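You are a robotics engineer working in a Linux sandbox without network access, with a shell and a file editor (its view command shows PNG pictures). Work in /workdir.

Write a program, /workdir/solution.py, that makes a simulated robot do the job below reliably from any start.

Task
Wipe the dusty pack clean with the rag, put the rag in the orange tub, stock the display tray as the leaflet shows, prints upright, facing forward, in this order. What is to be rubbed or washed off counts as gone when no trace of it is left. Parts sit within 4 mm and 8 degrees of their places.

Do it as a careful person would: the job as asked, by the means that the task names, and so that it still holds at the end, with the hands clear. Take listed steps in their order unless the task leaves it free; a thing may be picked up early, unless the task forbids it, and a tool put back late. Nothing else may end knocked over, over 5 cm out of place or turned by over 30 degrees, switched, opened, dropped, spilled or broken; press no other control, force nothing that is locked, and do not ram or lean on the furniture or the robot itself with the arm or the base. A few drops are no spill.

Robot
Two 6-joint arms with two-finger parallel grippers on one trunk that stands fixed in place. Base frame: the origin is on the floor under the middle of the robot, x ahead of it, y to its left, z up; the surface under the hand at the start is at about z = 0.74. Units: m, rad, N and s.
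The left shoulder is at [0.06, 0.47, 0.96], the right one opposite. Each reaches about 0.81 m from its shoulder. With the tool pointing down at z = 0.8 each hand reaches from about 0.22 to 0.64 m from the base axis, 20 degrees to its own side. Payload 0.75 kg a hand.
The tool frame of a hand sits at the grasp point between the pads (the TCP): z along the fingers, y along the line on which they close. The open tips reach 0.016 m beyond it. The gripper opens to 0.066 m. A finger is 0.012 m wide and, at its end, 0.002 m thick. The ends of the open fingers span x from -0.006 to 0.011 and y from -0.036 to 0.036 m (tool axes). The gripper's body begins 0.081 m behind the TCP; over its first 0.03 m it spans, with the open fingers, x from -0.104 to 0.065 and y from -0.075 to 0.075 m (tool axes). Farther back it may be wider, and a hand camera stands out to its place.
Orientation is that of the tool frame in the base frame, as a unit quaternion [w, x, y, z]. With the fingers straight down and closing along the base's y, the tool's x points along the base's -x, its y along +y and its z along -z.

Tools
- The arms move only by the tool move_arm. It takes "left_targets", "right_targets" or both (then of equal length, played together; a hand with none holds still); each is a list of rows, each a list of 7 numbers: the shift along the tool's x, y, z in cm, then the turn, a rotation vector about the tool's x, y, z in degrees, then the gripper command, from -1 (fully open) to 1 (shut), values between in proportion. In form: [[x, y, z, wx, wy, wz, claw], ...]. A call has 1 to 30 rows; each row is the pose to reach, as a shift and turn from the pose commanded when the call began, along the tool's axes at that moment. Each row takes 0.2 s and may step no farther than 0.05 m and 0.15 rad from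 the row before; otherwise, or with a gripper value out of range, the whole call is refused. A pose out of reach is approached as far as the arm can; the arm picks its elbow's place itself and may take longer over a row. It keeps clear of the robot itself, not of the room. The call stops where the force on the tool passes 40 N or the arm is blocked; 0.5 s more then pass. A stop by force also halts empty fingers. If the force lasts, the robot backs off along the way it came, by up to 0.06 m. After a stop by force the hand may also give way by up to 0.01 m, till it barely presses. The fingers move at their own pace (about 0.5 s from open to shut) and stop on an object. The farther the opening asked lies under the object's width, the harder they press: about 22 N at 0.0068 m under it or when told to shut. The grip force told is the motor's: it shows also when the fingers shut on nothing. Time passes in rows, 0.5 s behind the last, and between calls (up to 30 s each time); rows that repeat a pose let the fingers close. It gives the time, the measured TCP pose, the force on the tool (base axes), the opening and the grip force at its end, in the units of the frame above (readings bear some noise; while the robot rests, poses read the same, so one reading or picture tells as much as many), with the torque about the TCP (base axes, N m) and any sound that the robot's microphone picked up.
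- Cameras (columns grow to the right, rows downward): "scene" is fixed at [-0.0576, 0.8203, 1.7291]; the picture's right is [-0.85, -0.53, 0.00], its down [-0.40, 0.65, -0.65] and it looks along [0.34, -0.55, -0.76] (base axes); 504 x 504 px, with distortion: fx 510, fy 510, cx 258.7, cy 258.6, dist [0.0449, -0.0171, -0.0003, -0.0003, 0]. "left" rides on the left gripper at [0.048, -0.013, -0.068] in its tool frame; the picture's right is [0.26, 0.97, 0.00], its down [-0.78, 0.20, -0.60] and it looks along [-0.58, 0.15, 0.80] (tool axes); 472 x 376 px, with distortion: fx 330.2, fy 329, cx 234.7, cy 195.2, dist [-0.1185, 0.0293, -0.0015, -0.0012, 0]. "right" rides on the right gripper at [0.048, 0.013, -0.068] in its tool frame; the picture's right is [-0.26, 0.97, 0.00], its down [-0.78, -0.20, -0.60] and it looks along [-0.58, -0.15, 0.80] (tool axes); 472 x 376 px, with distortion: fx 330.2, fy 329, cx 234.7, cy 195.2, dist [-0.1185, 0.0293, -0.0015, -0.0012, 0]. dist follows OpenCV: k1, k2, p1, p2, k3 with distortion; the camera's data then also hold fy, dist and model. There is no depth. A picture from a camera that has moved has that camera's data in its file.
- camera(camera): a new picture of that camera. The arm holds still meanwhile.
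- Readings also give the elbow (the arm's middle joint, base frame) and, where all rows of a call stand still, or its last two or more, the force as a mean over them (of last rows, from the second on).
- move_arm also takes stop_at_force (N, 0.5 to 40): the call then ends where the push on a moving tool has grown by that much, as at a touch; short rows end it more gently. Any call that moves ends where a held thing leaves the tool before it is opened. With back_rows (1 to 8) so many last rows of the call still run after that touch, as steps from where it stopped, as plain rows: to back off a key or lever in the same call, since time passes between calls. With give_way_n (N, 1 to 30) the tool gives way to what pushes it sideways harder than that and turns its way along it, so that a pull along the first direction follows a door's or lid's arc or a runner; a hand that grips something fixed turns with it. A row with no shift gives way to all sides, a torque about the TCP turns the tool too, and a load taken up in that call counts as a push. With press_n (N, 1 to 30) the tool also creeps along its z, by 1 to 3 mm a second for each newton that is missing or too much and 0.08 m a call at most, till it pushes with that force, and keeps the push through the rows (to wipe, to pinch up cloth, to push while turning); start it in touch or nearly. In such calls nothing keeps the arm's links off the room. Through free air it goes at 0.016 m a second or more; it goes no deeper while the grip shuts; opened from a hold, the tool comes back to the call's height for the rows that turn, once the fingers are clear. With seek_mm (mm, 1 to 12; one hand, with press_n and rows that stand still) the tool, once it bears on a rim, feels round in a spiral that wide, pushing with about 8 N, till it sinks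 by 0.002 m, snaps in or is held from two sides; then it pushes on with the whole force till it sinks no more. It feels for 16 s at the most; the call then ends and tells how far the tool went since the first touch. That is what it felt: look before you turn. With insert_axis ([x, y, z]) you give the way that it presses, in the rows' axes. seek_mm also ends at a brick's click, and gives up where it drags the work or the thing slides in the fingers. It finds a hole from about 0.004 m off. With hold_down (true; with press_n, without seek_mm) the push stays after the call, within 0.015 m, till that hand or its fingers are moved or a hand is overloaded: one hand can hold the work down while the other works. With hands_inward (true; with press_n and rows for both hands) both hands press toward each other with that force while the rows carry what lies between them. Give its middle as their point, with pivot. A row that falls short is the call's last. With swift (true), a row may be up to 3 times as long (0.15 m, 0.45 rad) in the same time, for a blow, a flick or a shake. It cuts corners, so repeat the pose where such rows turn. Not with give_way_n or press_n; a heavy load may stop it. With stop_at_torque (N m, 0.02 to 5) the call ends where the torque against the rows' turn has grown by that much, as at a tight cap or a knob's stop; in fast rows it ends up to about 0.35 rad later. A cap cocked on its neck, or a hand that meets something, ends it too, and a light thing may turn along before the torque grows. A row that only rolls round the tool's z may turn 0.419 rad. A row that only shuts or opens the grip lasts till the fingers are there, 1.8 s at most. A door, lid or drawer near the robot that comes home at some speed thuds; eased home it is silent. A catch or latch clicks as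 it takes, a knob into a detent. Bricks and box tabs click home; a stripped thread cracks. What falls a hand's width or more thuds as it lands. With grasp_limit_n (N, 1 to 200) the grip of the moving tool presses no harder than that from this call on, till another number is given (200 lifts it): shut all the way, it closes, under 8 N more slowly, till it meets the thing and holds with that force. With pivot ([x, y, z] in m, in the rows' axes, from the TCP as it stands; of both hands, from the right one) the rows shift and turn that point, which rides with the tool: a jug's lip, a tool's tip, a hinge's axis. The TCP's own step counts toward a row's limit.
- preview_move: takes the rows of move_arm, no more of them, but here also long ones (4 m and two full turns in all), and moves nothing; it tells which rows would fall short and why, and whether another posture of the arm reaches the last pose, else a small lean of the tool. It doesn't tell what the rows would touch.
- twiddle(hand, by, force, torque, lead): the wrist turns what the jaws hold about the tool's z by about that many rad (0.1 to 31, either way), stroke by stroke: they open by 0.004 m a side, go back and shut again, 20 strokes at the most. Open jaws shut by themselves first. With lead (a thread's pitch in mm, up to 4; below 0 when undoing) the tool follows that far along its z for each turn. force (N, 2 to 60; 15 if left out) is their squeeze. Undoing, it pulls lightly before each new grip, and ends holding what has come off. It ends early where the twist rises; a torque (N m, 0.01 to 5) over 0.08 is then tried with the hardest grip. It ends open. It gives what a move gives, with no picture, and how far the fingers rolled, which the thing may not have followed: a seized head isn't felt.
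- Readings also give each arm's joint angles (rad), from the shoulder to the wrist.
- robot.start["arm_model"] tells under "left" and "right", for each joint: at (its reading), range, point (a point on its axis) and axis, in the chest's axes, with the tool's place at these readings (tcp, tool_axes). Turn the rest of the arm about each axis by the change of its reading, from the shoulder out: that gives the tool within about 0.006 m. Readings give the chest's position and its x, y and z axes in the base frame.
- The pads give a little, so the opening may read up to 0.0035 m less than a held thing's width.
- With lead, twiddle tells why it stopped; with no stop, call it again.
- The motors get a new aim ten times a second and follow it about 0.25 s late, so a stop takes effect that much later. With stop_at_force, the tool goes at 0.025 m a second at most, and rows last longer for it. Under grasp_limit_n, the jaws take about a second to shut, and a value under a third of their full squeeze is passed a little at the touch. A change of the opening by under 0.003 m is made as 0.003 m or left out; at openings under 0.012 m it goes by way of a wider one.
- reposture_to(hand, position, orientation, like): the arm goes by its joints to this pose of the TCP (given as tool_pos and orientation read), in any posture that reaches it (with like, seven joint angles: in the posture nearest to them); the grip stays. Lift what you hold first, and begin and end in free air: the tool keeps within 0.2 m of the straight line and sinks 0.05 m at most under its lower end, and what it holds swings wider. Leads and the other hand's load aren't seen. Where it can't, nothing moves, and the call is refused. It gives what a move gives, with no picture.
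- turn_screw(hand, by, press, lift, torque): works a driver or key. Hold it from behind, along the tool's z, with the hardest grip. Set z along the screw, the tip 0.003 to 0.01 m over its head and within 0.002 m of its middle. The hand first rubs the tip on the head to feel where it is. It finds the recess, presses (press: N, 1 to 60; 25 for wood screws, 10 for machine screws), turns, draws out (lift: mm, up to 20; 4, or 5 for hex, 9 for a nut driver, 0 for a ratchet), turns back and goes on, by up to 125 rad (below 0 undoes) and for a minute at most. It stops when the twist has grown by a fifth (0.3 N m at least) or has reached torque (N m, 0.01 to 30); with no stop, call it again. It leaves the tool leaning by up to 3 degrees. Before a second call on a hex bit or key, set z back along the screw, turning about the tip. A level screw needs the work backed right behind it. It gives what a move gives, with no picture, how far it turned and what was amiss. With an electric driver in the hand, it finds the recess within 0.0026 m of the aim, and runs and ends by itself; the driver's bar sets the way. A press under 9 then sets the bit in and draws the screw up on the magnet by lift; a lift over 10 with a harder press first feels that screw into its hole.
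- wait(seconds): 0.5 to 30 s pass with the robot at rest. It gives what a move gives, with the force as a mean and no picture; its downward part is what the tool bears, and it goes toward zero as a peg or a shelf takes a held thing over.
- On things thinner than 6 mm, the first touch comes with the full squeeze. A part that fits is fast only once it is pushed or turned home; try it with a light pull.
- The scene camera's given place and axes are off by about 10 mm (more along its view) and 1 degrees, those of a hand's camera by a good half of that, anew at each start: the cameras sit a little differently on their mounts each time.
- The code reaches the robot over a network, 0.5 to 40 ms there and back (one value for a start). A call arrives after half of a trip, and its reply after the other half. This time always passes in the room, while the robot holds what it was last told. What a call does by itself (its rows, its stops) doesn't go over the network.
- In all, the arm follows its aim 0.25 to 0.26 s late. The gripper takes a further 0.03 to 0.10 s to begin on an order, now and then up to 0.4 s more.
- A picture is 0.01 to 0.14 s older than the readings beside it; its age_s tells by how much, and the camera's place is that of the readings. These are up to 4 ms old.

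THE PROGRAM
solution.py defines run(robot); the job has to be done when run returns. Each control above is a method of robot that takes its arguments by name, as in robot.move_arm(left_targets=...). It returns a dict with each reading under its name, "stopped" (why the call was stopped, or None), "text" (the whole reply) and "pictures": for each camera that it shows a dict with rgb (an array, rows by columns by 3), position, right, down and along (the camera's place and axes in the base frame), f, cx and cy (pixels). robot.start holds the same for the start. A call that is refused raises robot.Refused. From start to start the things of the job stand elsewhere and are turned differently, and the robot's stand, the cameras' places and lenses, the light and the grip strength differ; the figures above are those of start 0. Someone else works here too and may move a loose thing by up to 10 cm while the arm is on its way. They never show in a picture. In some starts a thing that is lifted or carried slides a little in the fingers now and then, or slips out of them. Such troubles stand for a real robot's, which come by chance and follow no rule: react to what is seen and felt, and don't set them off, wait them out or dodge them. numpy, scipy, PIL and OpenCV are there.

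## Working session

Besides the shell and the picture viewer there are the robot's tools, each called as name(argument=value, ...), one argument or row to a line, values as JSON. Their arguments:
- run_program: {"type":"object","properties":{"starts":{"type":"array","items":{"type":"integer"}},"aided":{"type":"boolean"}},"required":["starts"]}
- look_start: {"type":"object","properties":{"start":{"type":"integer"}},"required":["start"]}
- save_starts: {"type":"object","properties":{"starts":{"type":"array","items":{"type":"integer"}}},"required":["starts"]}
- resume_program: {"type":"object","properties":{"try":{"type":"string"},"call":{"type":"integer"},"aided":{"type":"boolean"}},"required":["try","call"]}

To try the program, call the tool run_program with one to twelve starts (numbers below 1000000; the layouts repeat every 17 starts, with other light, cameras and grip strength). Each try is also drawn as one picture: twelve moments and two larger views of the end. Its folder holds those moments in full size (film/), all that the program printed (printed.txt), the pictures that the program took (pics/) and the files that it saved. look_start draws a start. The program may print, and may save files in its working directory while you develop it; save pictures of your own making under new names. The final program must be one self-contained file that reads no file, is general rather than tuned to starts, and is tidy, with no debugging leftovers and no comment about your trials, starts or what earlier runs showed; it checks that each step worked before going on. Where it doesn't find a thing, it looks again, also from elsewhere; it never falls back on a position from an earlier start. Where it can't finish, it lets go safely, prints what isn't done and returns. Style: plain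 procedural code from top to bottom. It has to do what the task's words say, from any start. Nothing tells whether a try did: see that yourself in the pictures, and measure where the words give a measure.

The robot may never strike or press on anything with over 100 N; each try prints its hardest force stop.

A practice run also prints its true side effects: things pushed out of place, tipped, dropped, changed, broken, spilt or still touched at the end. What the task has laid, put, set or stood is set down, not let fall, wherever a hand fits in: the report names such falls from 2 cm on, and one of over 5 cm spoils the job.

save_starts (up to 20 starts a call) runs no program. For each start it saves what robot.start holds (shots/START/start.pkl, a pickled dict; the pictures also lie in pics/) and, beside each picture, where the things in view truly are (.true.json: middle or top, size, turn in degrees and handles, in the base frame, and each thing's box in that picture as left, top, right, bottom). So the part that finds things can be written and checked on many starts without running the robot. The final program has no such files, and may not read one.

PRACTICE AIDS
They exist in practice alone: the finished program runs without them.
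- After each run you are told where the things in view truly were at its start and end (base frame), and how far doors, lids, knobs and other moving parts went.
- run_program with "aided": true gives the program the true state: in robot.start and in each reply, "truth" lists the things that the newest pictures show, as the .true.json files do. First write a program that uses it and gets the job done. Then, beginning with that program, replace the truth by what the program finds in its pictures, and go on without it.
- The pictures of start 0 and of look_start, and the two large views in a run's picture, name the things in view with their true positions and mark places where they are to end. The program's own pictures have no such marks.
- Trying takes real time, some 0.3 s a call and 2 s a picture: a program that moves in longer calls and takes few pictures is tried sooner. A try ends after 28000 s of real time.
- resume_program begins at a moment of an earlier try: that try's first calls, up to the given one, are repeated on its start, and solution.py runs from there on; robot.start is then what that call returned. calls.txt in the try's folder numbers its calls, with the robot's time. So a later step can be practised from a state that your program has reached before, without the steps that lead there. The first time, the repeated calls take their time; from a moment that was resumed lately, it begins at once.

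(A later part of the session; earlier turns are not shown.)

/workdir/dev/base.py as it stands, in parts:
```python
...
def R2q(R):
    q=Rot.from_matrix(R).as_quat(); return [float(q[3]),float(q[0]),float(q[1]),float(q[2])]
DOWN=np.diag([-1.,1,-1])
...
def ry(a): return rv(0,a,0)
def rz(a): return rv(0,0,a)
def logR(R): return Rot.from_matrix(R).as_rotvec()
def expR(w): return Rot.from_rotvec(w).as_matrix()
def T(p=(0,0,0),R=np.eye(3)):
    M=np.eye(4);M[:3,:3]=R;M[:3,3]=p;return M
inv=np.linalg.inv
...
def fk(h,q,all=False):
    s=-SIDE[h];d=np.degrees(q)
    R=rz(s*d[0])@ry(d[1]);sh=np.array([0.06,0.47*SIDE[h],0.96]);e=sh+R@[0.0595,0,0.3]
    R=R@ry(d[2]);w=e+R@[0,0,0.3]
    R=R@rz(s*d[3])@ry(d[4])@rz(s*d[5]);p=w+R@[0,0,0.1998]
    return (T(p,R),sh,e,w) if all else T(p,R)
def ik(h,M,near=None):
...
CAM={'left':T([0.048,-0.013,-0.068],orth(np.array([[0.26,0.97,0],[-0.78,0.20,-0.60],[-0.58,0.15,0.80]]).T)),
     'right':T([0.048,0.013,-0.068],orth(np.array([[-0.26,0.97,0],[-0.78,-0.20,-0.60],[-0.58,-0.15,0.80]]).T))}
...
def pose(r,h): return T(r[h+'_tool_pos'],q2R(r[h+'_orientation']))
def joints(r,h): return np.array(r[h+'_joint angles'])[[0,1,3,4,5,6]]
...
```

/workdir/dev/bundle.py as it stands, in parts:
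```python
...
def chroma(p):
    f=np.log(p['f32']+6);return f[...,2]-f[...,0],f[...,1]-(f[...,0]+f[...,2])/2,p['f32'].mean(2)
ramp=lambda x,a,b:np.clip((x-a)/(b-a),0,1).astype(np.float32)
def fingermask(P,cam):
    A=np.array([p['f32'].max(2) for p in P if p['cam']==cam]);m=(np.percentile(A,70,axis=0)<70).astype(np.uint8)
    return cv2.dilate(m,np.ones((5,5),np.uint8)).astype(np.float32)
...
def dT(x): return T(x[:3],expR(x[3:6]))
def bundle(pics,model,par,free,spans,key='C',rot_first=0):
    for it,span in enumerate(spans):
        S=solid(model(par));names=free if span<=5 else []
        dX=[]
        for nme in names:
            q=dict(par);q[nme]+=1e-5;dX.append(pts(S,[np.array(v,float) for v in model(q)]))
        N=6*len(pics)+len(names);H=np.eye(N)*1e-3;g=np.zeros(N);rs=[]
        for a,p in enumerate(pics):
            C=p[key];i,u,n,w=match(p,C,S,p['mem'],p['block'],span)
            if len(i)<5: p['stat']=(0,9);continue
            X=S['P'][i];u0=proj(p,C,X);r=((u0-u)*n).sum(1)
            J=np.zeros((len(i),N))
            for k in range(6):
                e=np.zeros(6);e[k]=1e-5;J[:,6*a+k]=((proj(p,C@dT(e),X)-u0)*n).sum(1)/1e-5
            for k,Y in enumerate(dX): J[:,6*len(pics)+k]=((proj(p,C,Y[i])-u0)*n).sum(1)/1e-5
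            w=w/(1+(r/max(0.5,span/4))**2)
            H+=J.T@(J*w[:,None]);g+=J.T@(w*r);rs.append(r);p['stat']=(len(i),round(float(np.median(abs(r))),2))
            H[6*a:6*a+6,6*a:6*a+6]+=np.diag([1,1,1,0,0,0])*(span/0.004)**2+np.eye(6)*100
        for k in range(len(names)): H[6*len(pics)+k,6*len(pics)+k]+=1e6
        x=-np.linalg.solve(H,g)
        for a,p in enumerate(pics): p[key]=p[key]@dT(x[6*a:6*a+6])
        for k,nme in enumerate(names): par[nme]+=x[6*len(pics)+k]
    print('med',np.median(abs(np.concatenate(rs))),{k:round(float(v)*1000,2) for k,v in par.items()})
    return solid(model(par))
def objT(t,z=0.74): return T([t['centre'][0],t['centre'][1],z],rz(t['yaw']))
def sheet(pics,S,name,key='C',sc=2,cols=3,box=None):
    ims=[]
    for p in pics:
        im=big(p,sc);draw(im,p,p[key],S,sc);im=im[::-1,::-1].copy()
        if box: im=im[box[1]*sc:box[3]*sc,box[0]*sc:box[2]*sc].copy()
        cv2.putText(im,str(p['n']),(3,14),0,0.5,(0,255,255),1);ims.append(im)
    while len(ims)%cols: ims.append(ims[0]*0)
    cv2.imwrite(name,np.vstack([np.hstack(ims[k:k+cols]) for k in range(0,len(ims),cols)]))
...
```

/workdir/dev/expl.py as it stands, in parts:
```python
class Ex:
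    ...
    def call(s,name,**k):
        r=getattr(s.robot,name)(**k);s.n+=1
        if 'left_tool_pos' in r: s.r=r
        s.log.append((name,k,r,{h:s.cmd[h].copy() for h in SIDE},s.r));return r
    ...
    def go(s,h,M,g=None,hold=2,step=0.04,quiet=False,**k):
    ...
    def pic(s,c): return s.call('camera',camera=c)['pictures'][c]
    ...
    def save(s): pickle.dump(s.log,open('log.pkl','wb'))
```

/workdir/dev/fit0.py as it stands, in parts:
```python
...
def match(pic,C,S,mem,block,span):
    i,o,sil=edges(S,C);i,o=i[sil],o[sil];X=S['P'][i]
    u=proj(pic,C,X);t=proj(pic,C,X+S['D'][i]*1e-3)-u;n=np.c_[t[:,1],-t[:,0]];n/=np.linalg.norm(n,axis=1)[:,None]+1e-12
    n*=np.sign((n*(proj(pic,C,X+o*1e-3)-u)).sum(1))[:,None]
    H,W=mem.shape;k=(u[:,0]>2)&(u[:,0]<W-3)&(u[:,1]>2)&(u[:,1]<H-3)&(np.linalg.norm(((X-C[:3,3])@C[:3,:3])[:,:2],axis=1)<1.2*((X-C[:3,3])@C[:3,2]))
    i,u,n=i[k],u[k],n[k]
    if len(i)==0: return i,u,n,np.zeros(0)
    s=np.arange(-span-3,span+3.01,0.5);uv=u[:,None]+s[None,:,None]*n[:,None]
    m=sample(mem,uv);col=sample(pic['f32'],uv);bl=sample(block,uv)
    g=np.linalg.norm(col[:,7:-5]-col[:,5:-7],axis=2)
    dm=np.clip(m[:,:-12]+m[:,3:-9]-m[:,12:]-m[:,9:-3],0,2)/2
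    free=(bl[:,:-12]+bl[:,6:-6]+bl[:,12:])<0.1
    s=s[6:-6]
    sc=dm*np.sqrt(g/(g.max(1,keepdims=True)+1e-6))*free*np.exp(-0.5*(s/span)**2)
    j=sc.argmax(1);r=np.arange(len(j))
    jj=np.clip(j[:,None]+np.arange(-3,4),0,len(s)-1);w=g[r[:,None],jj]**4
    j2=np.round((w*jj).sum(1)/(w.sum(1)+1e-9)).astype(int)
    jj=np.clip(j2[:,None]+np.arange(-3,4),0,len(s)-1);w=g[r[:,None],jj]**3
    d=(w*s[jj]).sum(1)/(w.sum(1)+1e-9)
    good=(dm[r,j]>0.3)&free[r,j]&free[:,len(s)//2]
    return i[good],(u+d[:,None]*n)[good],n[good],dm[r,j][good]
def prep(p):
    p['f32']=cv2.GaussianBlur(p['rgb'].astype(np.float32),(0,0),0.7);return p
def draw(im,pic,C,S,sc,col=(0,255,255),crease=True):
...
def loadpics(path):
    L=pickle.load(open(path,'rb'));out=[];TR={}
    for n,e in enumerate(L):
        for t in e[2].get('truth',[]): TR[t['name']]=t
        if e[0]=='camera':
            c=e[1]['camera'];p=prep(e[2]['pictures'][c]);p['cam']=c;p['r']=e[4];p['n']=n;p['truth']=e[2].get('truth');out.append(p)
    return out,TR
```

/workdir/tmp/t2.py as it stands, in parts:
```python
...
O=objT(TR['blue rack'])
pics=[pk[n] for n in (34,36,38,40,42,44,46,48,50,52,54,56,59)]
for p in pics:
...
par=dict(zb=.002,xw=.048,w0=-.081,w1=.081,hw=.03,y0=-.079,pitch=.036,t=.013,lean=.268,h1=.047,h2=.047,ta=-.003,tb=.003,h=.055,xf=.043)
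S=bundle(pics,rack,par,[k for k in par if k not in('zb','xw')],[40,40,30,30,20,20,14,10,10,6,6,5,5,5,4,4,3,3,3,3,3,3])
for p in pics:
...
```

View /workdir/tmp/a.png

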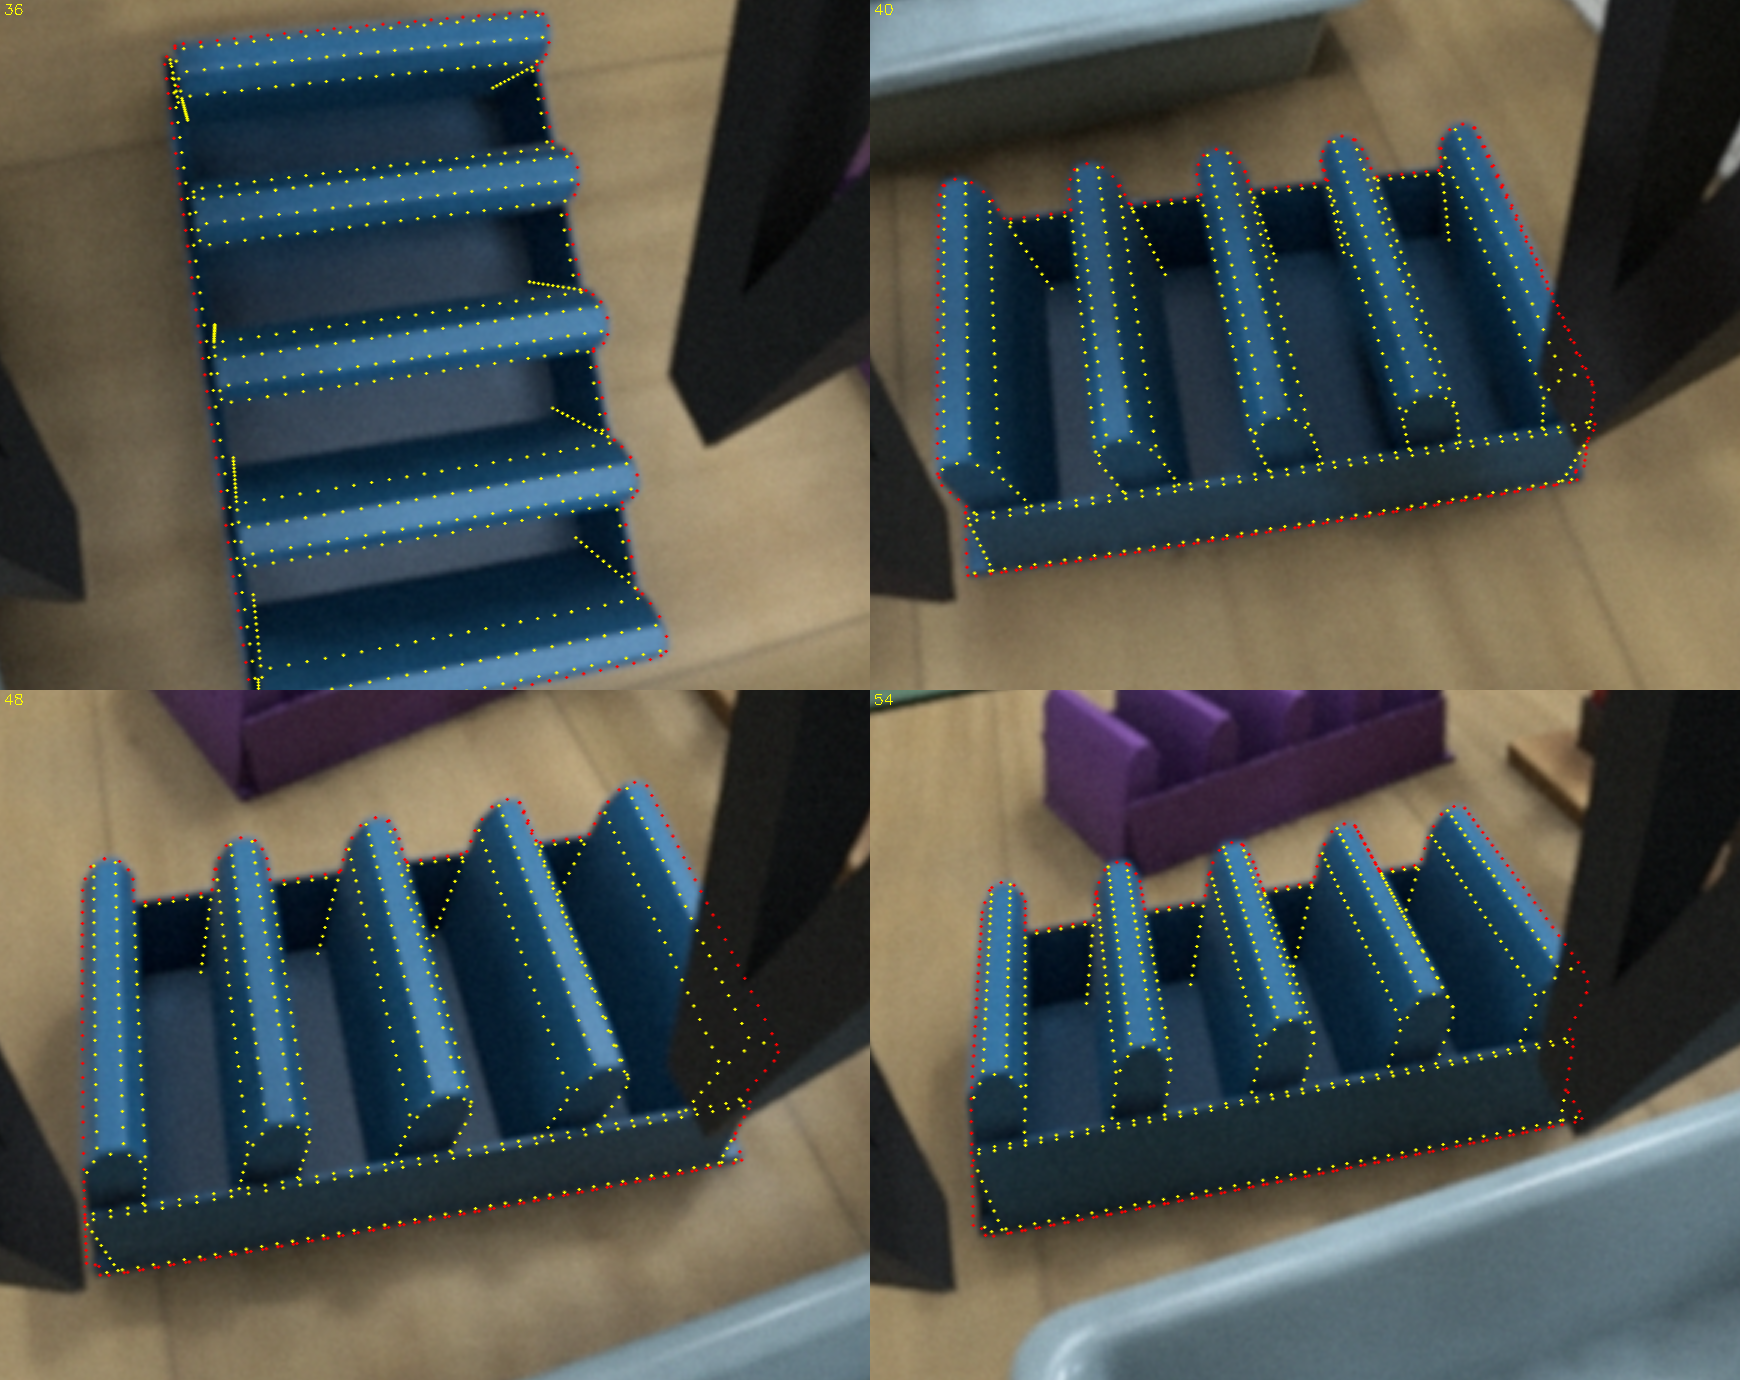

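```bash
cd /workdir; sed -i "s/col=sample(pic\['f32'\],uv)/col=sample(pic['lin'],uv)/; s/p\['f32'\]=cv2.GaussianBlur(p\['rgb'\].astype(np.float32),(0,0),0.7);return p/p['f32']=cv2.GaussianBlur(p['rgb'].astype(np.float32),(0,0),0.7);p['lin']=cv2.GaussianBlur((p['rgb'].astype(np.float32)\/255)**float(os.environ.get('GAM',1))*255,(0,0),0.7);return p/" dev/fit0.py
sed -i 's/(34,36,38,40,42,44,46,48,50,52,54,56,59)/(34,36,38,40,46,48,54,56)/' tmp/t2.py
GAM=1 python3 tmp/t2.py; GAM=2.2 python3 tmp/t2.py
cat > tmp/t3.py <<'EOF'
import sys;sys.path.insert(0,'/workdir/dev')
from bundle import *
P,TR=loadpics('runs/004_start1/log.pkl');pk={p['n']:p for p in P}
fm=fingermask(P,'right')
O=objT(TR['display tray'])
pics=[pk[n] for n in (3,5,7,9,11,13,15,17,19,21,23,25,27,29,31)]
for p in pics:
    a,b,l=chroma(p);p['mem']=ramp(a,-0.35,0.1)*ramp(b,-0.2,-0.05)*ramp(a,0.6,0.4);p['block']=fm;M=pose(p['r'],'right');M=T(M[:3,3]+[0,0.004,0.01],ry(-2.8)@M[:3,:3]);p['C']=inv(O)@M@CAM['right']
par=dict(a=.1215,b=.108,r=.014,z0=.049,z1=.052,a0=.104,b0=.09,r0=.008,fl=.009,sx=.052,sw=.012,sy=.117,sz0=.035,sz1=.055,bw=.009,by=.117,bz0=.035,bz1=.055)
S=bundle(pics,tray,par,[k for k in par if k not in('a','sy','z1')],[30,20,20,14,10,10,6,6,5,5,5,4,4,3,3,3,3,3,3,3,3])
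for p in pics:
    E=O@p['C']@inv(CAM['right']);M=pose(p['r'],'right')
    print(p['n'],p['stat'],np.round((E[:3,3]-M[:3,3])*1000,1),np.round(np.degrees(logR(E[:3,:3]@M[:3,:3].T)),2),joints(p['r'],'right'))
sheet([pk[n] for n in (5,9,17,19)],S,'tmp/a.png',sc=2,cols=2)
pickle.dump([(p['n'],O@p['C']) for p in pics],open('tmp/trayposes.pkl','wb'))
EOF
python3 tmp/t3.py
```

```text
med 0.11139617317991894 {'zb': 2.0, 'xw': 48.0, 'w0': -80.03, 'w1': 79.05, 'hw': 33.02, 'y0': -82.5, 'pitch': 36.4, 't': 13.73, 'lean': 266.12, 'h1': 46.67, 'h2': 47.87, 'ta': -3.94, 'tb': 2.2, 'h': 55.05, 'xf': 44.45}
34 (168, 0.1) [-3.8  7.7 10.5] [ 0.81 -2.74  0.38] [0.56  0.07  1.957 0.003 1.141 0.555]
36 (152, 0.14) [1.6 4.6 6.3] [ 0.06 -2.48 -0.49] [0.349 0.651 1.157 0.175 1.845 0.347]
38 (179, 0.32) [-1.8  4.8 10.4] [-0.41 -2.64  0.48] [ 0.375  0.251  1.792 -0.068  1.29  -0.386]
40 (205, 0.1) [-1.9 -1.6 10.2] [-0.94 -3.01  0.26] [ 0.12   0.19   1.84   0.002  1.143 -1.454]
46 (191, 0.11) [-0.6  6.5  8.7] [ 0.2  -3.23 -0.05] [0.443 0.377 1.585 0.171 1.26  1.164]
48 (191, 0.09) [ 2.1  7.4 11. ] [ 1.33 -2.94  0.15] [0.52  0.565 1.286 0.003 1.311 2.084]
54 (215, 0.09) [ 3.3 11.5  9.6] [ 1.79 -2.59  0.17] [ 0.684  0.845  0.843 -0.197  1.637  2.257]
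56 (201, 0.1) [-3.6  9.4 10.6] [ 1.44 -3.02  0.42] [0.665 0.209 1.719 0.002 1.237 1.183]
med 0.11012118906889493 {'zb': 2.0, 'xw': 48.0, 'w0': -79.41, 'w1': 79.1, 'hw': 33.1, 'y0': -81.53, 'pitch': 36.09, 't': 14.21, 'lean': 266.25, 'h1': 46.77, 'h2': 47.04, 'ta': -4.1, 'tb': 2.11, 'h': 54.35, 'xf': 44.34}
34 (164, 0.11) [-2.2  7.1  8.6] [ 0.89 -2.51  0.36] [0.56  0.07  1.957 0.003 1.141 0.555]
36 (149, 0.16) [1.7 4.  4.7] [ 0.2  -2.42 -0.5 ] [0.349 0.651 1.157 0.175 1.845 0.347]
38 (178, 0.28) [-0.   5.1  8.9] [-0.42 -2.14  0.55] [ 0.375  0.251  1.792 -0.068  1.29  -0.386]
40 (199, 0.1) [-0.4 -0.5  8.7] [-0.97 -2.61  0.43] [ 0.12   0.19   1.84   0.002  1.143 -1.454]
46 (191, 0.1) [1.1 6.5 7. ] [ 0.03 -2.65 -0.2 ] [0.443 0.377 1.585 0.171 1.26  1.164]
48 (184, 0.09) [1.7 6.1 9.2] [ 1.38 -2.89  0.14] [0.52  0.565 1.286 0.003 1.311 2.084]
54 (210, 0.09) [2.3 9.4 8.2] [ 1.91 -2.68  0.23] [ 0.684  0.845  0.843 -0.197  1.637  2.257]
56 (199, 0.1) [-1.8  8.8  8.6] [ 1.36 -2.69  0.34] [0.665 0.209 1.719 0.002 1.237 1.183]
med 0.09559824756052189 {'a': 121.5, 'b': 107.5, 'r': 13.32, 'z0': 46.56, 'z1': 52.0, 'a0': 103.35, 'b0': 88.01, 'r0': 5.04, 'fl': 9.83, 'sx': 51.96, 'sw': 12.12, 'sy': 117.0, 'sz0': 30.34, 'sz1': 55.49, 'bw': 12.23, 'by': 115.92, 'bz0': 35.0, 'bz1': 55.49}
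3 (208, 0.12) [-7.5  9.4  7.7] [ 2.24 -1.98  0.36] [1.08  0.405 1.319 0.003 1.433 1.072]
5 (181, 0.12) [-6.6  8.1  7.4] [ 1.79 -2.27  0.48] [0.97  0.267 1.641 0.002 1.262 0.438]
7 (167, 0.07) [-3.8  6.3  6.4] [ 1.32 -2.39  0.6 ] [ 0.846  0.415  1.4   -0.033  1.517 -0.204]
9 (171, 0.09) [-3.3  5.9  7.7] [ 0.98 -2.42  0.68] [ 0.78   0.421  1.395 -0.122  1.464 -0.775]
11 (181, 0.09) [-3.9  6.8  7.5] [ 1.31 -2.5   1.13] [ 0.843  0.531  1.201 -0.323  1.546 -1.222]
13 (183, 0.06) [-4.5  8.2  5.3] [ 1.23 -2.4   0.9 ] [ 0.939  0.848  0.6   -0.351  2.119 -0.763]
15 (147, 0.1) [-12.4  11.8   7.1] [ 2.62 -1.39  1.35] [ 1.281  0.337  1.627 -0.269  1.138  1.375]
17 (130, 0.29) [-16.1   8.    7.5] [ 2.62 -0.21  2.28] [ 1.295 -0.099  2.344 -0.501  0.656  1.147]
19 (97, 0.08) [-7.7 10.6  7.5] [ 2.34 -1.84  0.73] [1.124 0.583 1.436 0.003 1.143 1.107]
21 (55, 0.09) [-1.8  7.4  3.8] [ 1.91 -1.73 -0.47] [0.901 0.885 0.958 0.4   1.66  0.862]
23 (82, 0.08) [-6.2  8.7  7.7] [ 0.92 -2.21  0.52] [ 1.045  0.658  1.354 -0.056  1.326 -0.328]
25 (72, 0.08) [-6.4  9.7  6.9] [ 2.32 -1.95  0.73] [1.012 0.353 1.848 0.005 0.967 0.991]
27 (42, 0.08) [-1.6  5.6  6.7] [ 2.67 -2.59 -0.01] [0.77  0.611 1.47  0.353 1.478 0.658]
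29 (92, 0.18) [-4.7  8.1  6.7] [ 1.29 -2.28  0.84] [ 0.925  0.407  1.782 -0.086  1.138 -0.422]
31 (37, 0.13) [-5.5  6.7 10.7] [ 1.9  -1.18  0.94] [0.744 0.967 0.728 0.007 1.473 0.728]
```

View /workdir/tmp/a.png

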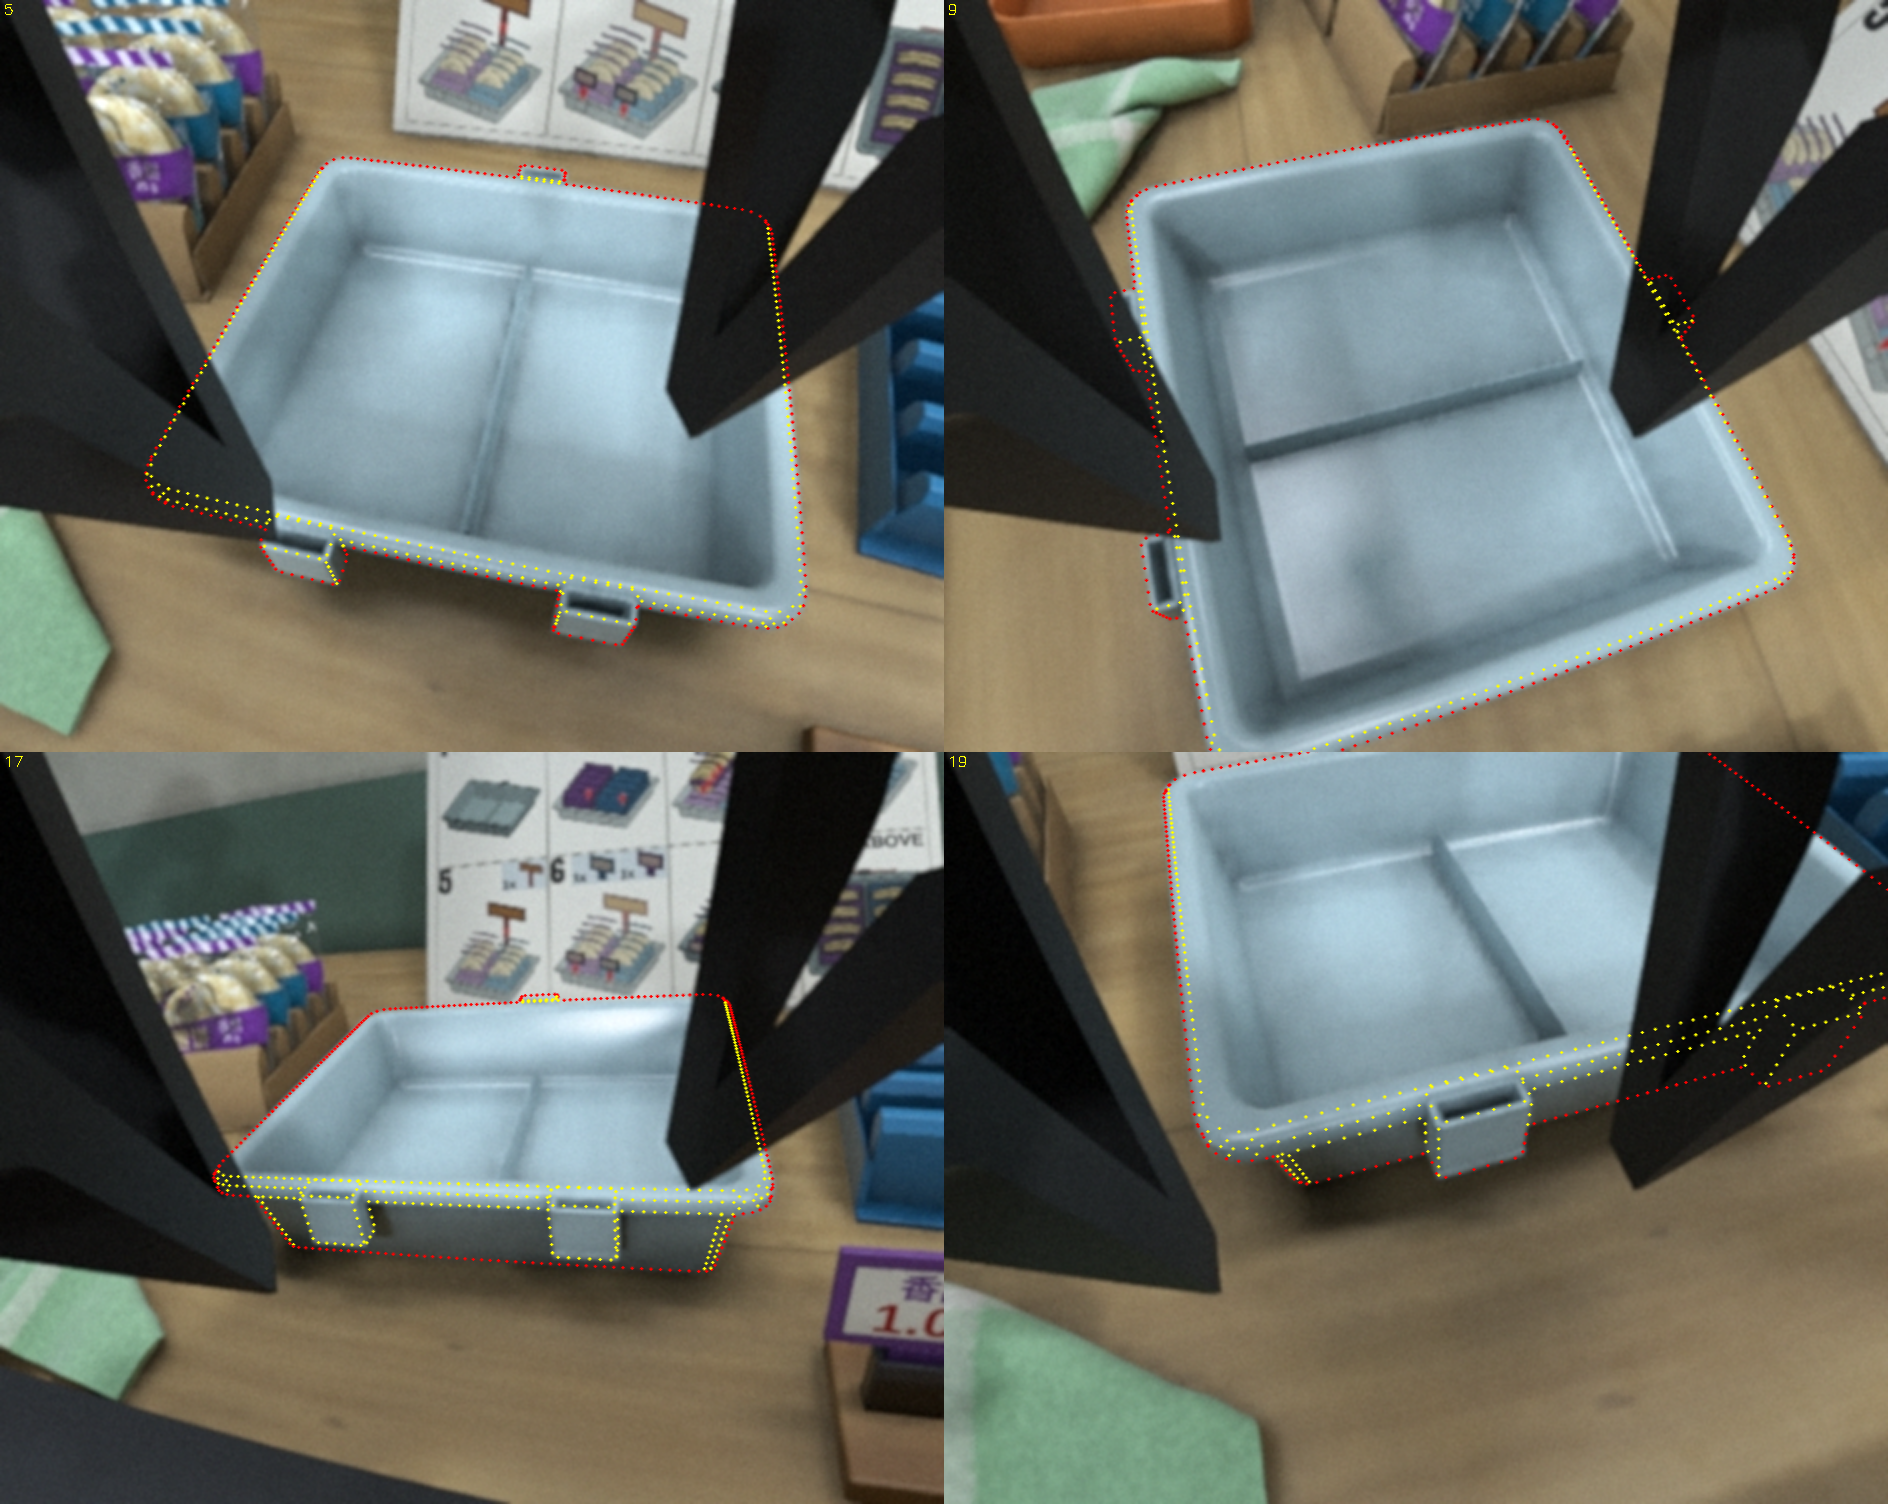

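```bash
cd /workdir; sed -i "s/os.environ.get('GAM',1)/2.2/" dev/fit0.py; sed -i "s/H\[6\*a:6\*a+6,6\*a:6\*a+6\]+=np.diag/p['H']=(J.T@(J*w[:,None]))[6*a:6*a+6,6*a:6*a+6]\n            H[6*a:6*a+6,6*a:6*a+6]+=np.diag/" dev/bundle.py
sed -i "s/(p\['n'\],O@p\['C'\])/(p['n'],O@p['C'],p['H'],p['r'])/" tmp/t2.py tmp/t3.py
sed -i "s/par=dict(zb=.002.*/par=dict(zb=.002,xw=.048,w0=-.079,w1=.079,hw=.033,y0=-.0814,pitch=.036,t=.014,lean=.268,h1=.047,h2=.047,ta=-.004,tb=.002,h=.0545,xf=.0443)/; s/not in('zb','xw')/not in('zb','xw','pitch','lean')/" tmp/t2.py
python3 tmp/t2.py | head -1; python3 tmp/t3.py | head -1
cat > tmp/t4.py <<'EOF'
import sys;sys.path.insert(0,'/workdir/dev')
from bundle import *
from scipy.optimize import least_squares
D=[(0,)+d for d in pickle.load(open('tmp/trayposes.pkl','rb')) if d[0]!=17]+[(1,)+d for d in pickle.load(open('tmp/rackposes.pkl','rb')) if d[0]!=38]
h='right'
def tau(q):
    def U(q):
        M,s,e,w=fk(h,q,True);return 9.81*(0.8*(s+e)[2]/2+0.9*(e+w)[2]/2+0.75*(w+0.07*M[:3,2]-0.01*M[:3,0])[2])
    return np.array([-(U(q+d)-U(q-d))/2e-4 for d in np.eye(6)*1e-4])
for d in D:
    q=joints(d[4],h);M=pose(d[4],h);F=fk(h,q)
print('fk vs read',(F[:3,3]-M[:3,3])*1000,np.degrees(logR(F[:3,:3]@M[:3,:3].T)))
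Q=[ik(h,pose(d[4],h),joints(d[4],h)) for d in D];TA=[tau(q) for q in Q]
for mode in ('off','off+sag','off+sag+play','off+gain','base'):
  def res(x,show=False):
    out=[]
    for d,q,ta in zip(D,Q,TA):
        qq=q+x[:6]
        if 'sag' in mode: qq=qq+x[18:24]*ta
        if 'gain' in mode: qq=qq+x[18:24]*q
        if 'play' in mode: qq=qq+x[24:30]*np.tanh(ta/0.03)
        C=fk(h,qq)@CAM[h]@dT(x[6:12])
        if mode=='base': C=dT(x[18:24])@C
        o=x[12+3*d[0]:15+3*d[0]];c=np.array([[.422,-.094,.74],[.466,-.318,.74]])[d[0]]
        O=T(c+[o[0],o[1],0],expR([0,0,o[2]]))@T(-c)
        E=inv(O@d[2])@C;e=np.r_[E[:3,3],logR(E[:3,:3])]
        Cv=inv(d[3]+np.eye(6))*1.0+np.diag([1e-7]*3+[1e-6]*3)
        out.append(np.linalg.cholesky(inv(Cv)).T@e)
        if show:
            E=inv(O@d[2]@inv(CAM[h]))@C@inv(CAM[h]);print(d[1],np.round(E[:3,3]*1000,1),np.round(np.degrees(logR(E[:3,:3])),2))
    return np.concatenate(out+[x/np.array([.05]*6+[.005]*3+[.01]*3+[.0004,.0004,.005]*2+[.03]*12)])
  r=least_squares(res,np.zeros(30));x=r.x
  print(mode,round(r.cost,1),'off',np.round(np.degrees(x[:6]),2),'he',np.round(x[6:9]*1000,1),np.round(np.degrees(x[9:12]),2),'obj',np.round(x[12:18]*1000,1),np.round(np.degrees(x[18:]),2))
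  if mode=='off+sag': res(x,True)
EOF
python3 tmp/t4.py
```

```text
med 0.11127193351304078 {'zb': 2.0, 'xw': 48.0, 'w0': -79.15, 'w1': 79.0, 'hw': 32.94, 'y0': -81.41, 'pitch': 36.0, 't': 14.16, 'lean': 268.0, 'h1': 46.85, 'h2': 47.07, 'ta': -4.13, 'tb': 2.1, 'h': 54.25, 'xf': 44.24}
med 0.10347974139225709 {'a': 121.5, 'b': 107.46, 'r': 13.03, 'z0': 47.24, 'z1': 52.0, 'a0': 103.01, 'b0': 87.81, 'r0': 4.2, 'fl': 10.18, 'sx': 52.05, 'sw': 12.0, 'sy': 117.0, 'sz0': 30.65, 'sz1': 55.82, 'bw': 12.2, 'by': 116.21, 'bz0': 35.0, 'bz1': 55.31}
fk vs read [-0.1553  0.369   0.1849] [ 0.1312 -0.0577  0.0774]
off 218.1 off [ 1.06 -0.36  0.51 -1.03 -2.67  0.28] he [-0.   1.7 -8. ] [0.1  0.14 0.12] obj [ 2.8  0.9 10.7  3.   2.5 15.4] [0. 0. 0. 0. 0. 0. 0. 0. 0. 0. 0. 0.]
off+sag 155.4 off [ 1.13 -1.82  0.62 -1.15 -2.68  0.24] he [ 0.2  0.6 -5.6] [0.18 0.11 0.09] obj [ 1.8 -0.1 13.   1.9  1.9 18.4] [-0.    0.12  0.12  2.08  0.16  0.25  0.    0.    0.    0.    0.    0.  ]
3 [-1.3  0.3  0.3] [0.18 0.15 0.09]
5 [-0.2 -0.6 -0.1] [-0.09  0.18 -0.03]
7 [ 0.   0.9 -0. ] [0.02 0.13 0.1 ]
9 [-0.3  0.5  0.5] [ 0.05  0.04 -0.05]
11 [-0.7 -0.8 -0.5] [-0.32  0.05 -0.1 ]
13 [-0.7 -1.2 -0.7] [-0.22  0.1  -0.15]
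15 [-1.9 -0.5  0.3] [0.06 0.34 0.22]
19 [-0.6  0.1  0.1] [ 0.22 -0.01  0.13]
21 [1.  1.7 1.3] [ 0.91 -1.19  0.63]
23 [ 1.  -1.6  1. ] [-0.46 -0.85 -0.38]
25 [-0.2  0.5 -0.8] [ 0.27 -0.08  0.02]
27 [-0.3  1.6  3. ] [ 1.8  -0.27  1.02]
29 [ 0.9 -0.3 -0.2] [ 0.05 -0.32 -0.1 ]
31 [-0.7  3.6  3.9] [ 0.87 -1.    0.67]
34 [ 0.8 -0.8  0.9] [-0.08 -0.47  0.01]
36 [1.1 1.2 1.2] [ 0.51 -0.41  0.11]
40 [-0.4  0.9  0.3] [0.3  0.02 0.05]
46 [ 1.  -0.8 -0.2] [-0.41 -0.25 -0.19]
48 [2.4 0.4 0.5] [-0.14 -0.61 -0.03]
54 [2.9 0.7 0.9] [ 0.03 -0.67 -0.28]
56 [ 0.2 -0.8  0.7] [-0.08 -0.26  0.06]
off+sag+play 152.5 off [ 1.14 -1.4   0.48 -1.15 -2.71  0.21] he [ 0.2  0.7 -5.5] [0.19 0.09 0.07] obj [ 1.8 -0.  13.5  1.8  1.9 19.4] [ 0.    0.12  0.13  1.75  0.56  0.04  0.   -0.51  0.17  0.05 -0.05  1.17]
off+gain 96.7 off [ 0.42 -1.51  1.48 -1.02 -2.18  0.3 ] he [ 0.6  0.2 -4.4] [0.23 0.06 0.05] obj [ 0.1  0.3 14.2  1.6  0.  10.5] [ 0.91  0.52 -0.23 -0.51 -0.28  0.12  0.    0.    0.    0.    0.    0.  ]
base 35.0 off [ 0.38  0.39 -0.41 -1.01 -2.52  0.1 ] he [ 0.4  3.1 -8.4] [0.27 0.05 0.04] obj [ 0.2  0.   1.4 -0.2 -0.   6.8] [-0.33  0.2  -0.01  0.24 -0.24 -0.    0.    0.    0.    0.    0.    0.  ]
```

```bash
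cd /workdir
cat > tmp/t5.py <<'EOF'
import sys;sys.path.insert(0,'/workdir/dev')
from bundle import *
L=pickle.load(open('runs/004_start1/log.pkl','rb'))
def tau(h,q):
    def U(q):
        M,s,e,w=fk(h,q,True);return 9.81*(0.8*(s+e)[2]/2+0.9*(e+w)[2]/2+0.75*(w+0.07*M[:3,2]-0.01*M[:3,0])[2])
    return np.array([-(U(q+d)-U(q-d))/2e-4 for d in np.eye(6)*1e-4])
prev={}
rows={'left':[],'right':[]}
for e in L[1:]:
    if e[0]!='move_arm': continue
    h='left' if 'left_targets' in e[1] else 'right'
    r=e[2];qm=ik(h,pose(r,h),joints(r,h));qc=ik(h,e[3][h],qm)
    R=np.array(e[1][h+'_targets']);a=R[-1];b=R[-4] if len(R)>3 else R[-1]*0
    X=lambda a:T(a[:3]/100,expR(np.radians(a[3:6])))
    qb=ik(h,e[3][h]@inv(X(a))@X(b),qc);s=np.sign(qc-qb)
    rows[h].append((qm-qc,s,tau(h,qc),qc-qb))
    if len(rows[h])<16 and h=='right': print(np.round((qm-qc)*1000,1),np.round((qc-qb)*1000),np.round(tau(h,qc),1)[1:])
for h in rows:
  E,S,TA,DQ=[np.array(x) for x in zip(*rows[h])]
  for j in range(6):
    k=abs(DQ[:,j])>0.008
    A=np.c_[np.ones(len(E)),S[:,j],TA[:,j]][k];x=np.linalg.lstsq(A,E[k,j]*1000,rcond=1e-6)[0]
    print(h,j,k.sum(),x,np.std(A@x-E[k,j]*1000))
EOF
python3 tmp/t5.py
```

```text
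[ -2.1   2.6 -16.3   2.3  26.3 -10.4] [ 43.  50.  -2.   0. -48.  43.] [ 7.   3.5  0.1  0.  -0. ]
[  6.2  17.4 -10.    2.2  19.7  -1.1] [ -32.  -33.   70.    0.  -37. -163.] [ 6.1  3.4  0.   0.1 -0. ]
[ 5.6  1.5 -5.1  3.9 22.7 -0.5] [ -25.   44.  -66.  -20.   62. -153.] [ 6.9  3.4  0.  -0.  -0. ]
[  4.5   9.3 -12.2   3.8  15.8  -1.6] [ -17.   -3.    4.  -20.  -18. -143.] [ 6.9  3.4  0.  -0.  -0. ]
[ -6.5   4.1  -8.2   8.8  21.9 -10.7] [  17.   24.  -40.  -50.    7. -113.] [ 7.5  3.4  0.1 -0.  -0. ]
[ -3.7  13.1 -21.1  -3.3  22.6 -20.5] [  16.  103. -198.    0.  164.  104.] [ 8.6  3.4  0.1 -0.1 -0. ]
[ -4.1  11.2  -2.    9.5  10.7 -18.3] [ 47.  -9.  38. -50. -45. 195.] [ 6.4  3.3  0.2  0.  -0. ]
[ -5.3  -3.4  -5.8  16.7  21.5 -10.7] [  -2. -103.  164.  -70. -112.  -53.] [ 3.6  2.9  0.2  0.1 -0. ]
[  6.3  -4.3   5.6   3.2  20.1 -11.1] [ -29.  143. -218.   78.  133.   33.] [ 7.6  3.2  0.1  0.  -0. ]
[ 4.8  3.3 -2.4 -1.2 20.5  8.9] [ -48.   96. -147.   86.  149.  -25.] [ 8.7  3.3 -0.1 -0.1 -0. ]
[-4.4 20.5 -5.2  4.8 15.2 -2.5] [  11.  -36.   64.  -34.  -65. -100.] [ 7.7  3.2  0.  -0.  -0. ]
[  4.   14.6 -12.3   4.1  25.9 -16.4] [  0. -26.  42.  -5. -33. 130.] [ 6.   2.9  0.1  0.  -0. ]
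[ 3.4 -7.6 11.7 -4.4 10.6  3.6] [ -50.   84. -113.   64.  143.  -47.] [ 7.4  2.9 -0.1 -0.2 -0. ]
[-5.  11.5 -6.4  2.3 19.4 -1.9] [ 11. -31.  51. -33. -60. -95.] [ 6.3  2.9  0.  -0.  -0. ]
[ 6.9  8.  -9.1  6.1 22.6 -5.8] [ -10.   79. -154.    0.   57.  117.] [ 9.2  3.6  0.   0.1 -0. ]
left 0 10 [ 0.0687 -1.9185  0.    ] 1.4932851707887618
left 1 9 [-28.6537 -13.564    6.8392] 5.127428876268299
left 2 10 [16.3088 -5.5704 -9.0592] 12.13415759503463
left 3 6 [-0.071  -2.0446 29.0152] 2.4049992389265356
left 4 10 [24.283  -1.0729 -8.152 ] 5.730446607033592
left 5 9 [-1.9206 -6.033   0.    ] 5.858622062485332
right 0 40 [-0.8527 -5.0197  0.    ] 3.242375791001168
right 1 39 [-0.5207 -7.2372  1.4956] 4.905161889204917
right 2 37 [ 54.5249  -5.096  -19.5337] 5.342785482977241
right 3 34 [ 2.0058 -1.6083 30.6128] 2.609725391650656
right 4 40 [21.5617 -0.4714 21.6   ] 3.9341909336405507
right 5 44 [-5.3709 -5.1834  0.    ] 5.709241152777489
```

```bash
cd /workdir; sed -i "s/qc=ik(h,e\[3\]\[h\],qm)/W=pose(L[0][2],h)@inv(T(L[0][2][h+'_tool_pos'],DOWN));CM=W@e[3][h];qc=ik(h,CM,qm)/; s/qb=ik(h,e\[3\]\[h\]@/qb=ik(h,CM@/; s/len(rows\[h\])<16/len(rows[h])<30/" tmp/t5.py; python3 tmp/t5.py
```

```text
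[-1.3 -3.3 -8.3 -3.5  5.2 -2.7] [ 43.  48.   1.   1. -49.  43.] [ 7.   3.5  0.1  0.  -0. ]
[ 7.1 13.  -2.4 -1.4 -3.   7. ] [ -32.  -33.   70.   -1.  -36. -163.] [ 6.1  3.4  0.   0.1 -0. ]
[ 5.3 -5.3  3.1  3.8  1.7  6.1] [ -25.   44.  -66.  -21.   62. -153.] [ 7.   3.4  0.  -0.   0. ]
[ 3.9  2.  -3.   4.4 -5.   6.4] [ -17.   -3.    4.  -20.  -18. -144.] [ 6.9  3.4  0.  -0.   0. ]
[-7.1 -3.8  0.4  8.   4.3  1.2] [  17.   24.  -40.  -50.    6. -114.] [ 7.5  3.4  0.1 -0.   0. ]
[-4.6  1.1 -6.9  0.   3.7 -6.7] [  16.  105. -202.   -2.  166.  103.] [ 8.7  3.3  0.1 -0.2  0. ]
[-3.3 12.2 -0.  -3.7 -6.2 -1.8] [ 47. -10.  39. -49. -46. 193.] [ 6.4  3.3  0.2  0.  -0. ]
[ -1.3   8.   -1.8 -21.7  -0.4  35.6] [  -3. -106.  163.  -60. -110.  -64.] [ 3.5  3.   0.2  0.1 -0. ]
[ 5.4 -3.1  1.1 -3.9  4.7 -2.9] [ -28.  144. -216.   76.  131.   37.] [ 7.5  3.2  0.1  0.  -0. ]
[  3.3   2.7 -10.   -2.1   8.    8.9] [ -48.   96. -145.   85.  147.  -24.] [ 8.7  3.3 -0.1 -0.1 -0. ]
[-5.4 20.9 -9.9  0.2  0.8  5.3] [  11.  -36.   64.  -33.  -65. -101.] [ 7.7  3.2  0.  -0.   0. ]
[  4.4  17.1 -13.3  -1.2   5.   -6.9] [  0. -26.  42.  -5. -32. 129.] [ 6.   2.9  0.   0.  -0. ]
[ 2.7 -8.8  9.5 -1.4 -6.5  2.1] [ -49.   85. -112.   64.  142.  -46.] [ 7.4  2.9 -0.1 -0.2 -0. ]
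[-4.9 12.9 -7.4 -0.4  0.1  7.3] [ 10. -32.  51. -32. -59. -96.] [ 6.3  2.9  0.  -0.   0. ]
[  5.3   4.  -11.2   7.1   8.9  -1.5] [ -10.   80. -153.    0.   56.  117.] [ 9.2  3.5  0.   0.  -0. ]
[ 2.6 17.4 -6.2  5.7 -0.5  3.8] [ -22. -102.   69.   -0.   33.  -23.] [ 6.7  3.5  0.   0.  -0. ]
[ 3.7 11.9 -9.4  8.5  2.2  2.1] [-27. -62. 130.  -1. -69. -26.] [ 4.8  3.2  0.   0.1 -0. ]
[ 2.3 -3.4  6.9  7.5 -5.1 -0.2] [ -37.  170. -250.   32.  207.  -15.] [ 7.9  3.2 -0.1 -0.2 -0. ]
[ -3.4  16.2 -10.2  13.    4.8  -2.8] [  -2.  -61.   91.  -23.  -87. -100.] [ 5.7  3.1  0.  -0.   0. ]
[ 2.3 12.6  8.5 14.5 -5.4 -0.6] [ -48.    0.   -8.   26.  -11. -189.] [ 5.4  3.2 -0.1  0.   0. ]
[-1.1 -5.5  6.3  9.2 -4.3 -2.9] [ 91.  85. -95. -83. 118.  89.] [ 6.7  3.1  0.2 -0.1  0. ]
[ 2.5  8.9 -1.4 13.1 -4.9 -9.4] [-40. -53.  79.  65. -75.  41.] [ 4.7  3.1 -0.   0.1  0. ]
[-6.9 -6.6  9.   6.4 -3.1 -9.9] [  9.  22. -34.  16.   6. 136.] [ 6.6  3.3 -0.  -0.  -0. ]
[-3.8 -0.5  0.   7.9  2.8 -5.6] [ 12.  40. -65. -31.  26. 151.] [ 7.6  3.3  0.1 -0.  -0. ]
[ 1.9 16.6  3.1 16.2 -2.2 -5.3] [ -98.  -14.   63.  157.    3. -182.] [ 6.5  3.1 -0.2 -0.  -0. ]
[-7.  15.5 13.3 18.7 -2.5 -9.9] [ 26.   2. -18. -90.  -6. 204.] [ 6.3  3.3 -0.   0.1 -0. ]
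[ 0.8 -3.4  2.   8.   0.9  5.4] [  45.   96. -155.  -45.  117.  -67.] [ 8.7  3.4  0.2 -0.1 -0. ]
[ 4.8 12.7 -4.7  3.5 -2.   6.1] [  -8.  -63.   66.   35.  -11. -149.] [ 5.7  3.3  0.1  0.  -0. ]
[-0.8 11.2 10.4 13.1 -3.5  4. ] [ -53.    0.  -68.   -1.   68. -185.] [ 5.7  3.6  0.   0.1 -0. ]
left 0 10 [-1.9055 -1.303   0.    ] 1.7384497054856392
left 1 9 [-32.8217 -13.5413   6.3407] 3.022384489107249
left 2 10 [-68.9758  -4.4651  18.3358] 11.809521583897165
left 3 6 [  7.4174  -3.6367 -33.8608] 2.534427338915719
left 4 10 [  4.4045  -0.8004 -27.187 ] 6.4314349367224315
left 5 9 [  -0.9244   -2.8818 -904.0316] 3.8933313817486344
right 0 40 [-1.5704 -4.2125 -0.    ] 3.434579827577269
right 1 39 [-8.0617 -8.6562  2.0301] 3.1123148572934864
right 2 36 [ 3.4232 -4.8026 -0.6864] 7.146933733823977
right 3 34 [  4.7102  -2.6397 -41.369 ] 7.268157963862977
right 4 40 [-1.8082  0.7045 21.9676] 5.220627294624307
right 5 44 [  -1.2799   -3.9886 1760.8517] 7.115605593006608
```

```bash
cd /workdir; cat > dev/e2.py <<'EOF'
def run(robot):
    x=Ex(robot)
    try:
        for h,M in (('right',T([0.42,-0.12,0.90],rz(90)@DOWN)),('left',T([0.5,0.3,0.95],rz(-90)@ry(-20)@DOWN)),('right',T([0.3,-0.3,0.93],rz(90)@DOWN))):
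            t0=x.r['t']
            r=x.call('reposture_to',hand=h,position=[float(v) for v in M[:3,3]],orientation=R2q(M[:3,:3]),like=[float(v) for v in np.insert(ik(h,M),2,0)])
            x.cmd[h]=M;q0=ik(h,M)
            print(r['text'] if t0==0 else '',r['t']-t0,(ik(h,pose(r,h))-q0)*1000)
            def goq(q,hold=0):
                X=inv(x.cmd[h])@fk(h,q);x.cmd[h]=fk(h,q)
                r=x.call('move_arm',**{h+'_targets':[[float(v) for v in (*(X[:3,3]*100),*np.degrees(logR(X[:3,:3])),-1)]]*(1+hold)})
                print(np.round((q-q0)*1000),np.round((ik(h,pose(r,h))-q0)*1000,1),r[h+'_force'],r['t'])
            for a in (30,20,10,5,0,-5,-10,-15,-20,-30,-20,-10,-5,0,5,10,15,20):
                goq(q0+a*0.001*np.array([1,1,-1,1,1,1]))
            for k in range(2):
                r=x.call('wait',seconds=2);print('wait',np.round((ik(h,pose(r,h))-q0)*1000,1))
            t0=r['t']
            r=x.call('reposture_to',hand=h,position=[float(v) for v in M[:3,3]],orientation=R2q(M[:3,:3]),like=[float(v) for v in np.insert(ik(h,M),2,0)])
            x.cmd[h]=M;print('repost',r['t']-t0,(ik(h,pose(r,h))-q0)*1000)
        x.go('right',T([0.40,-0.09,0.83],rz(15)@ry(20)@DOWN))
        for g in (-1,-.6,-.2,.2,.5,.8,1):
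            x.go('right',x.cmd['right'],g,hold=4);x.pic('right')
        x.go('left',T([0.30,0.27,0.83],rz(-15)@ry(20)@DOWN))
        for g in (-1,-.2,.5,1):
            x.go('left',x.cmd['left'],g,hold=4);x.pic('left')
    finally: x.save()
EOF
cat dev/base.py dev/expl.py dev/e2.py > solution.py
```

```text
(no output)
```

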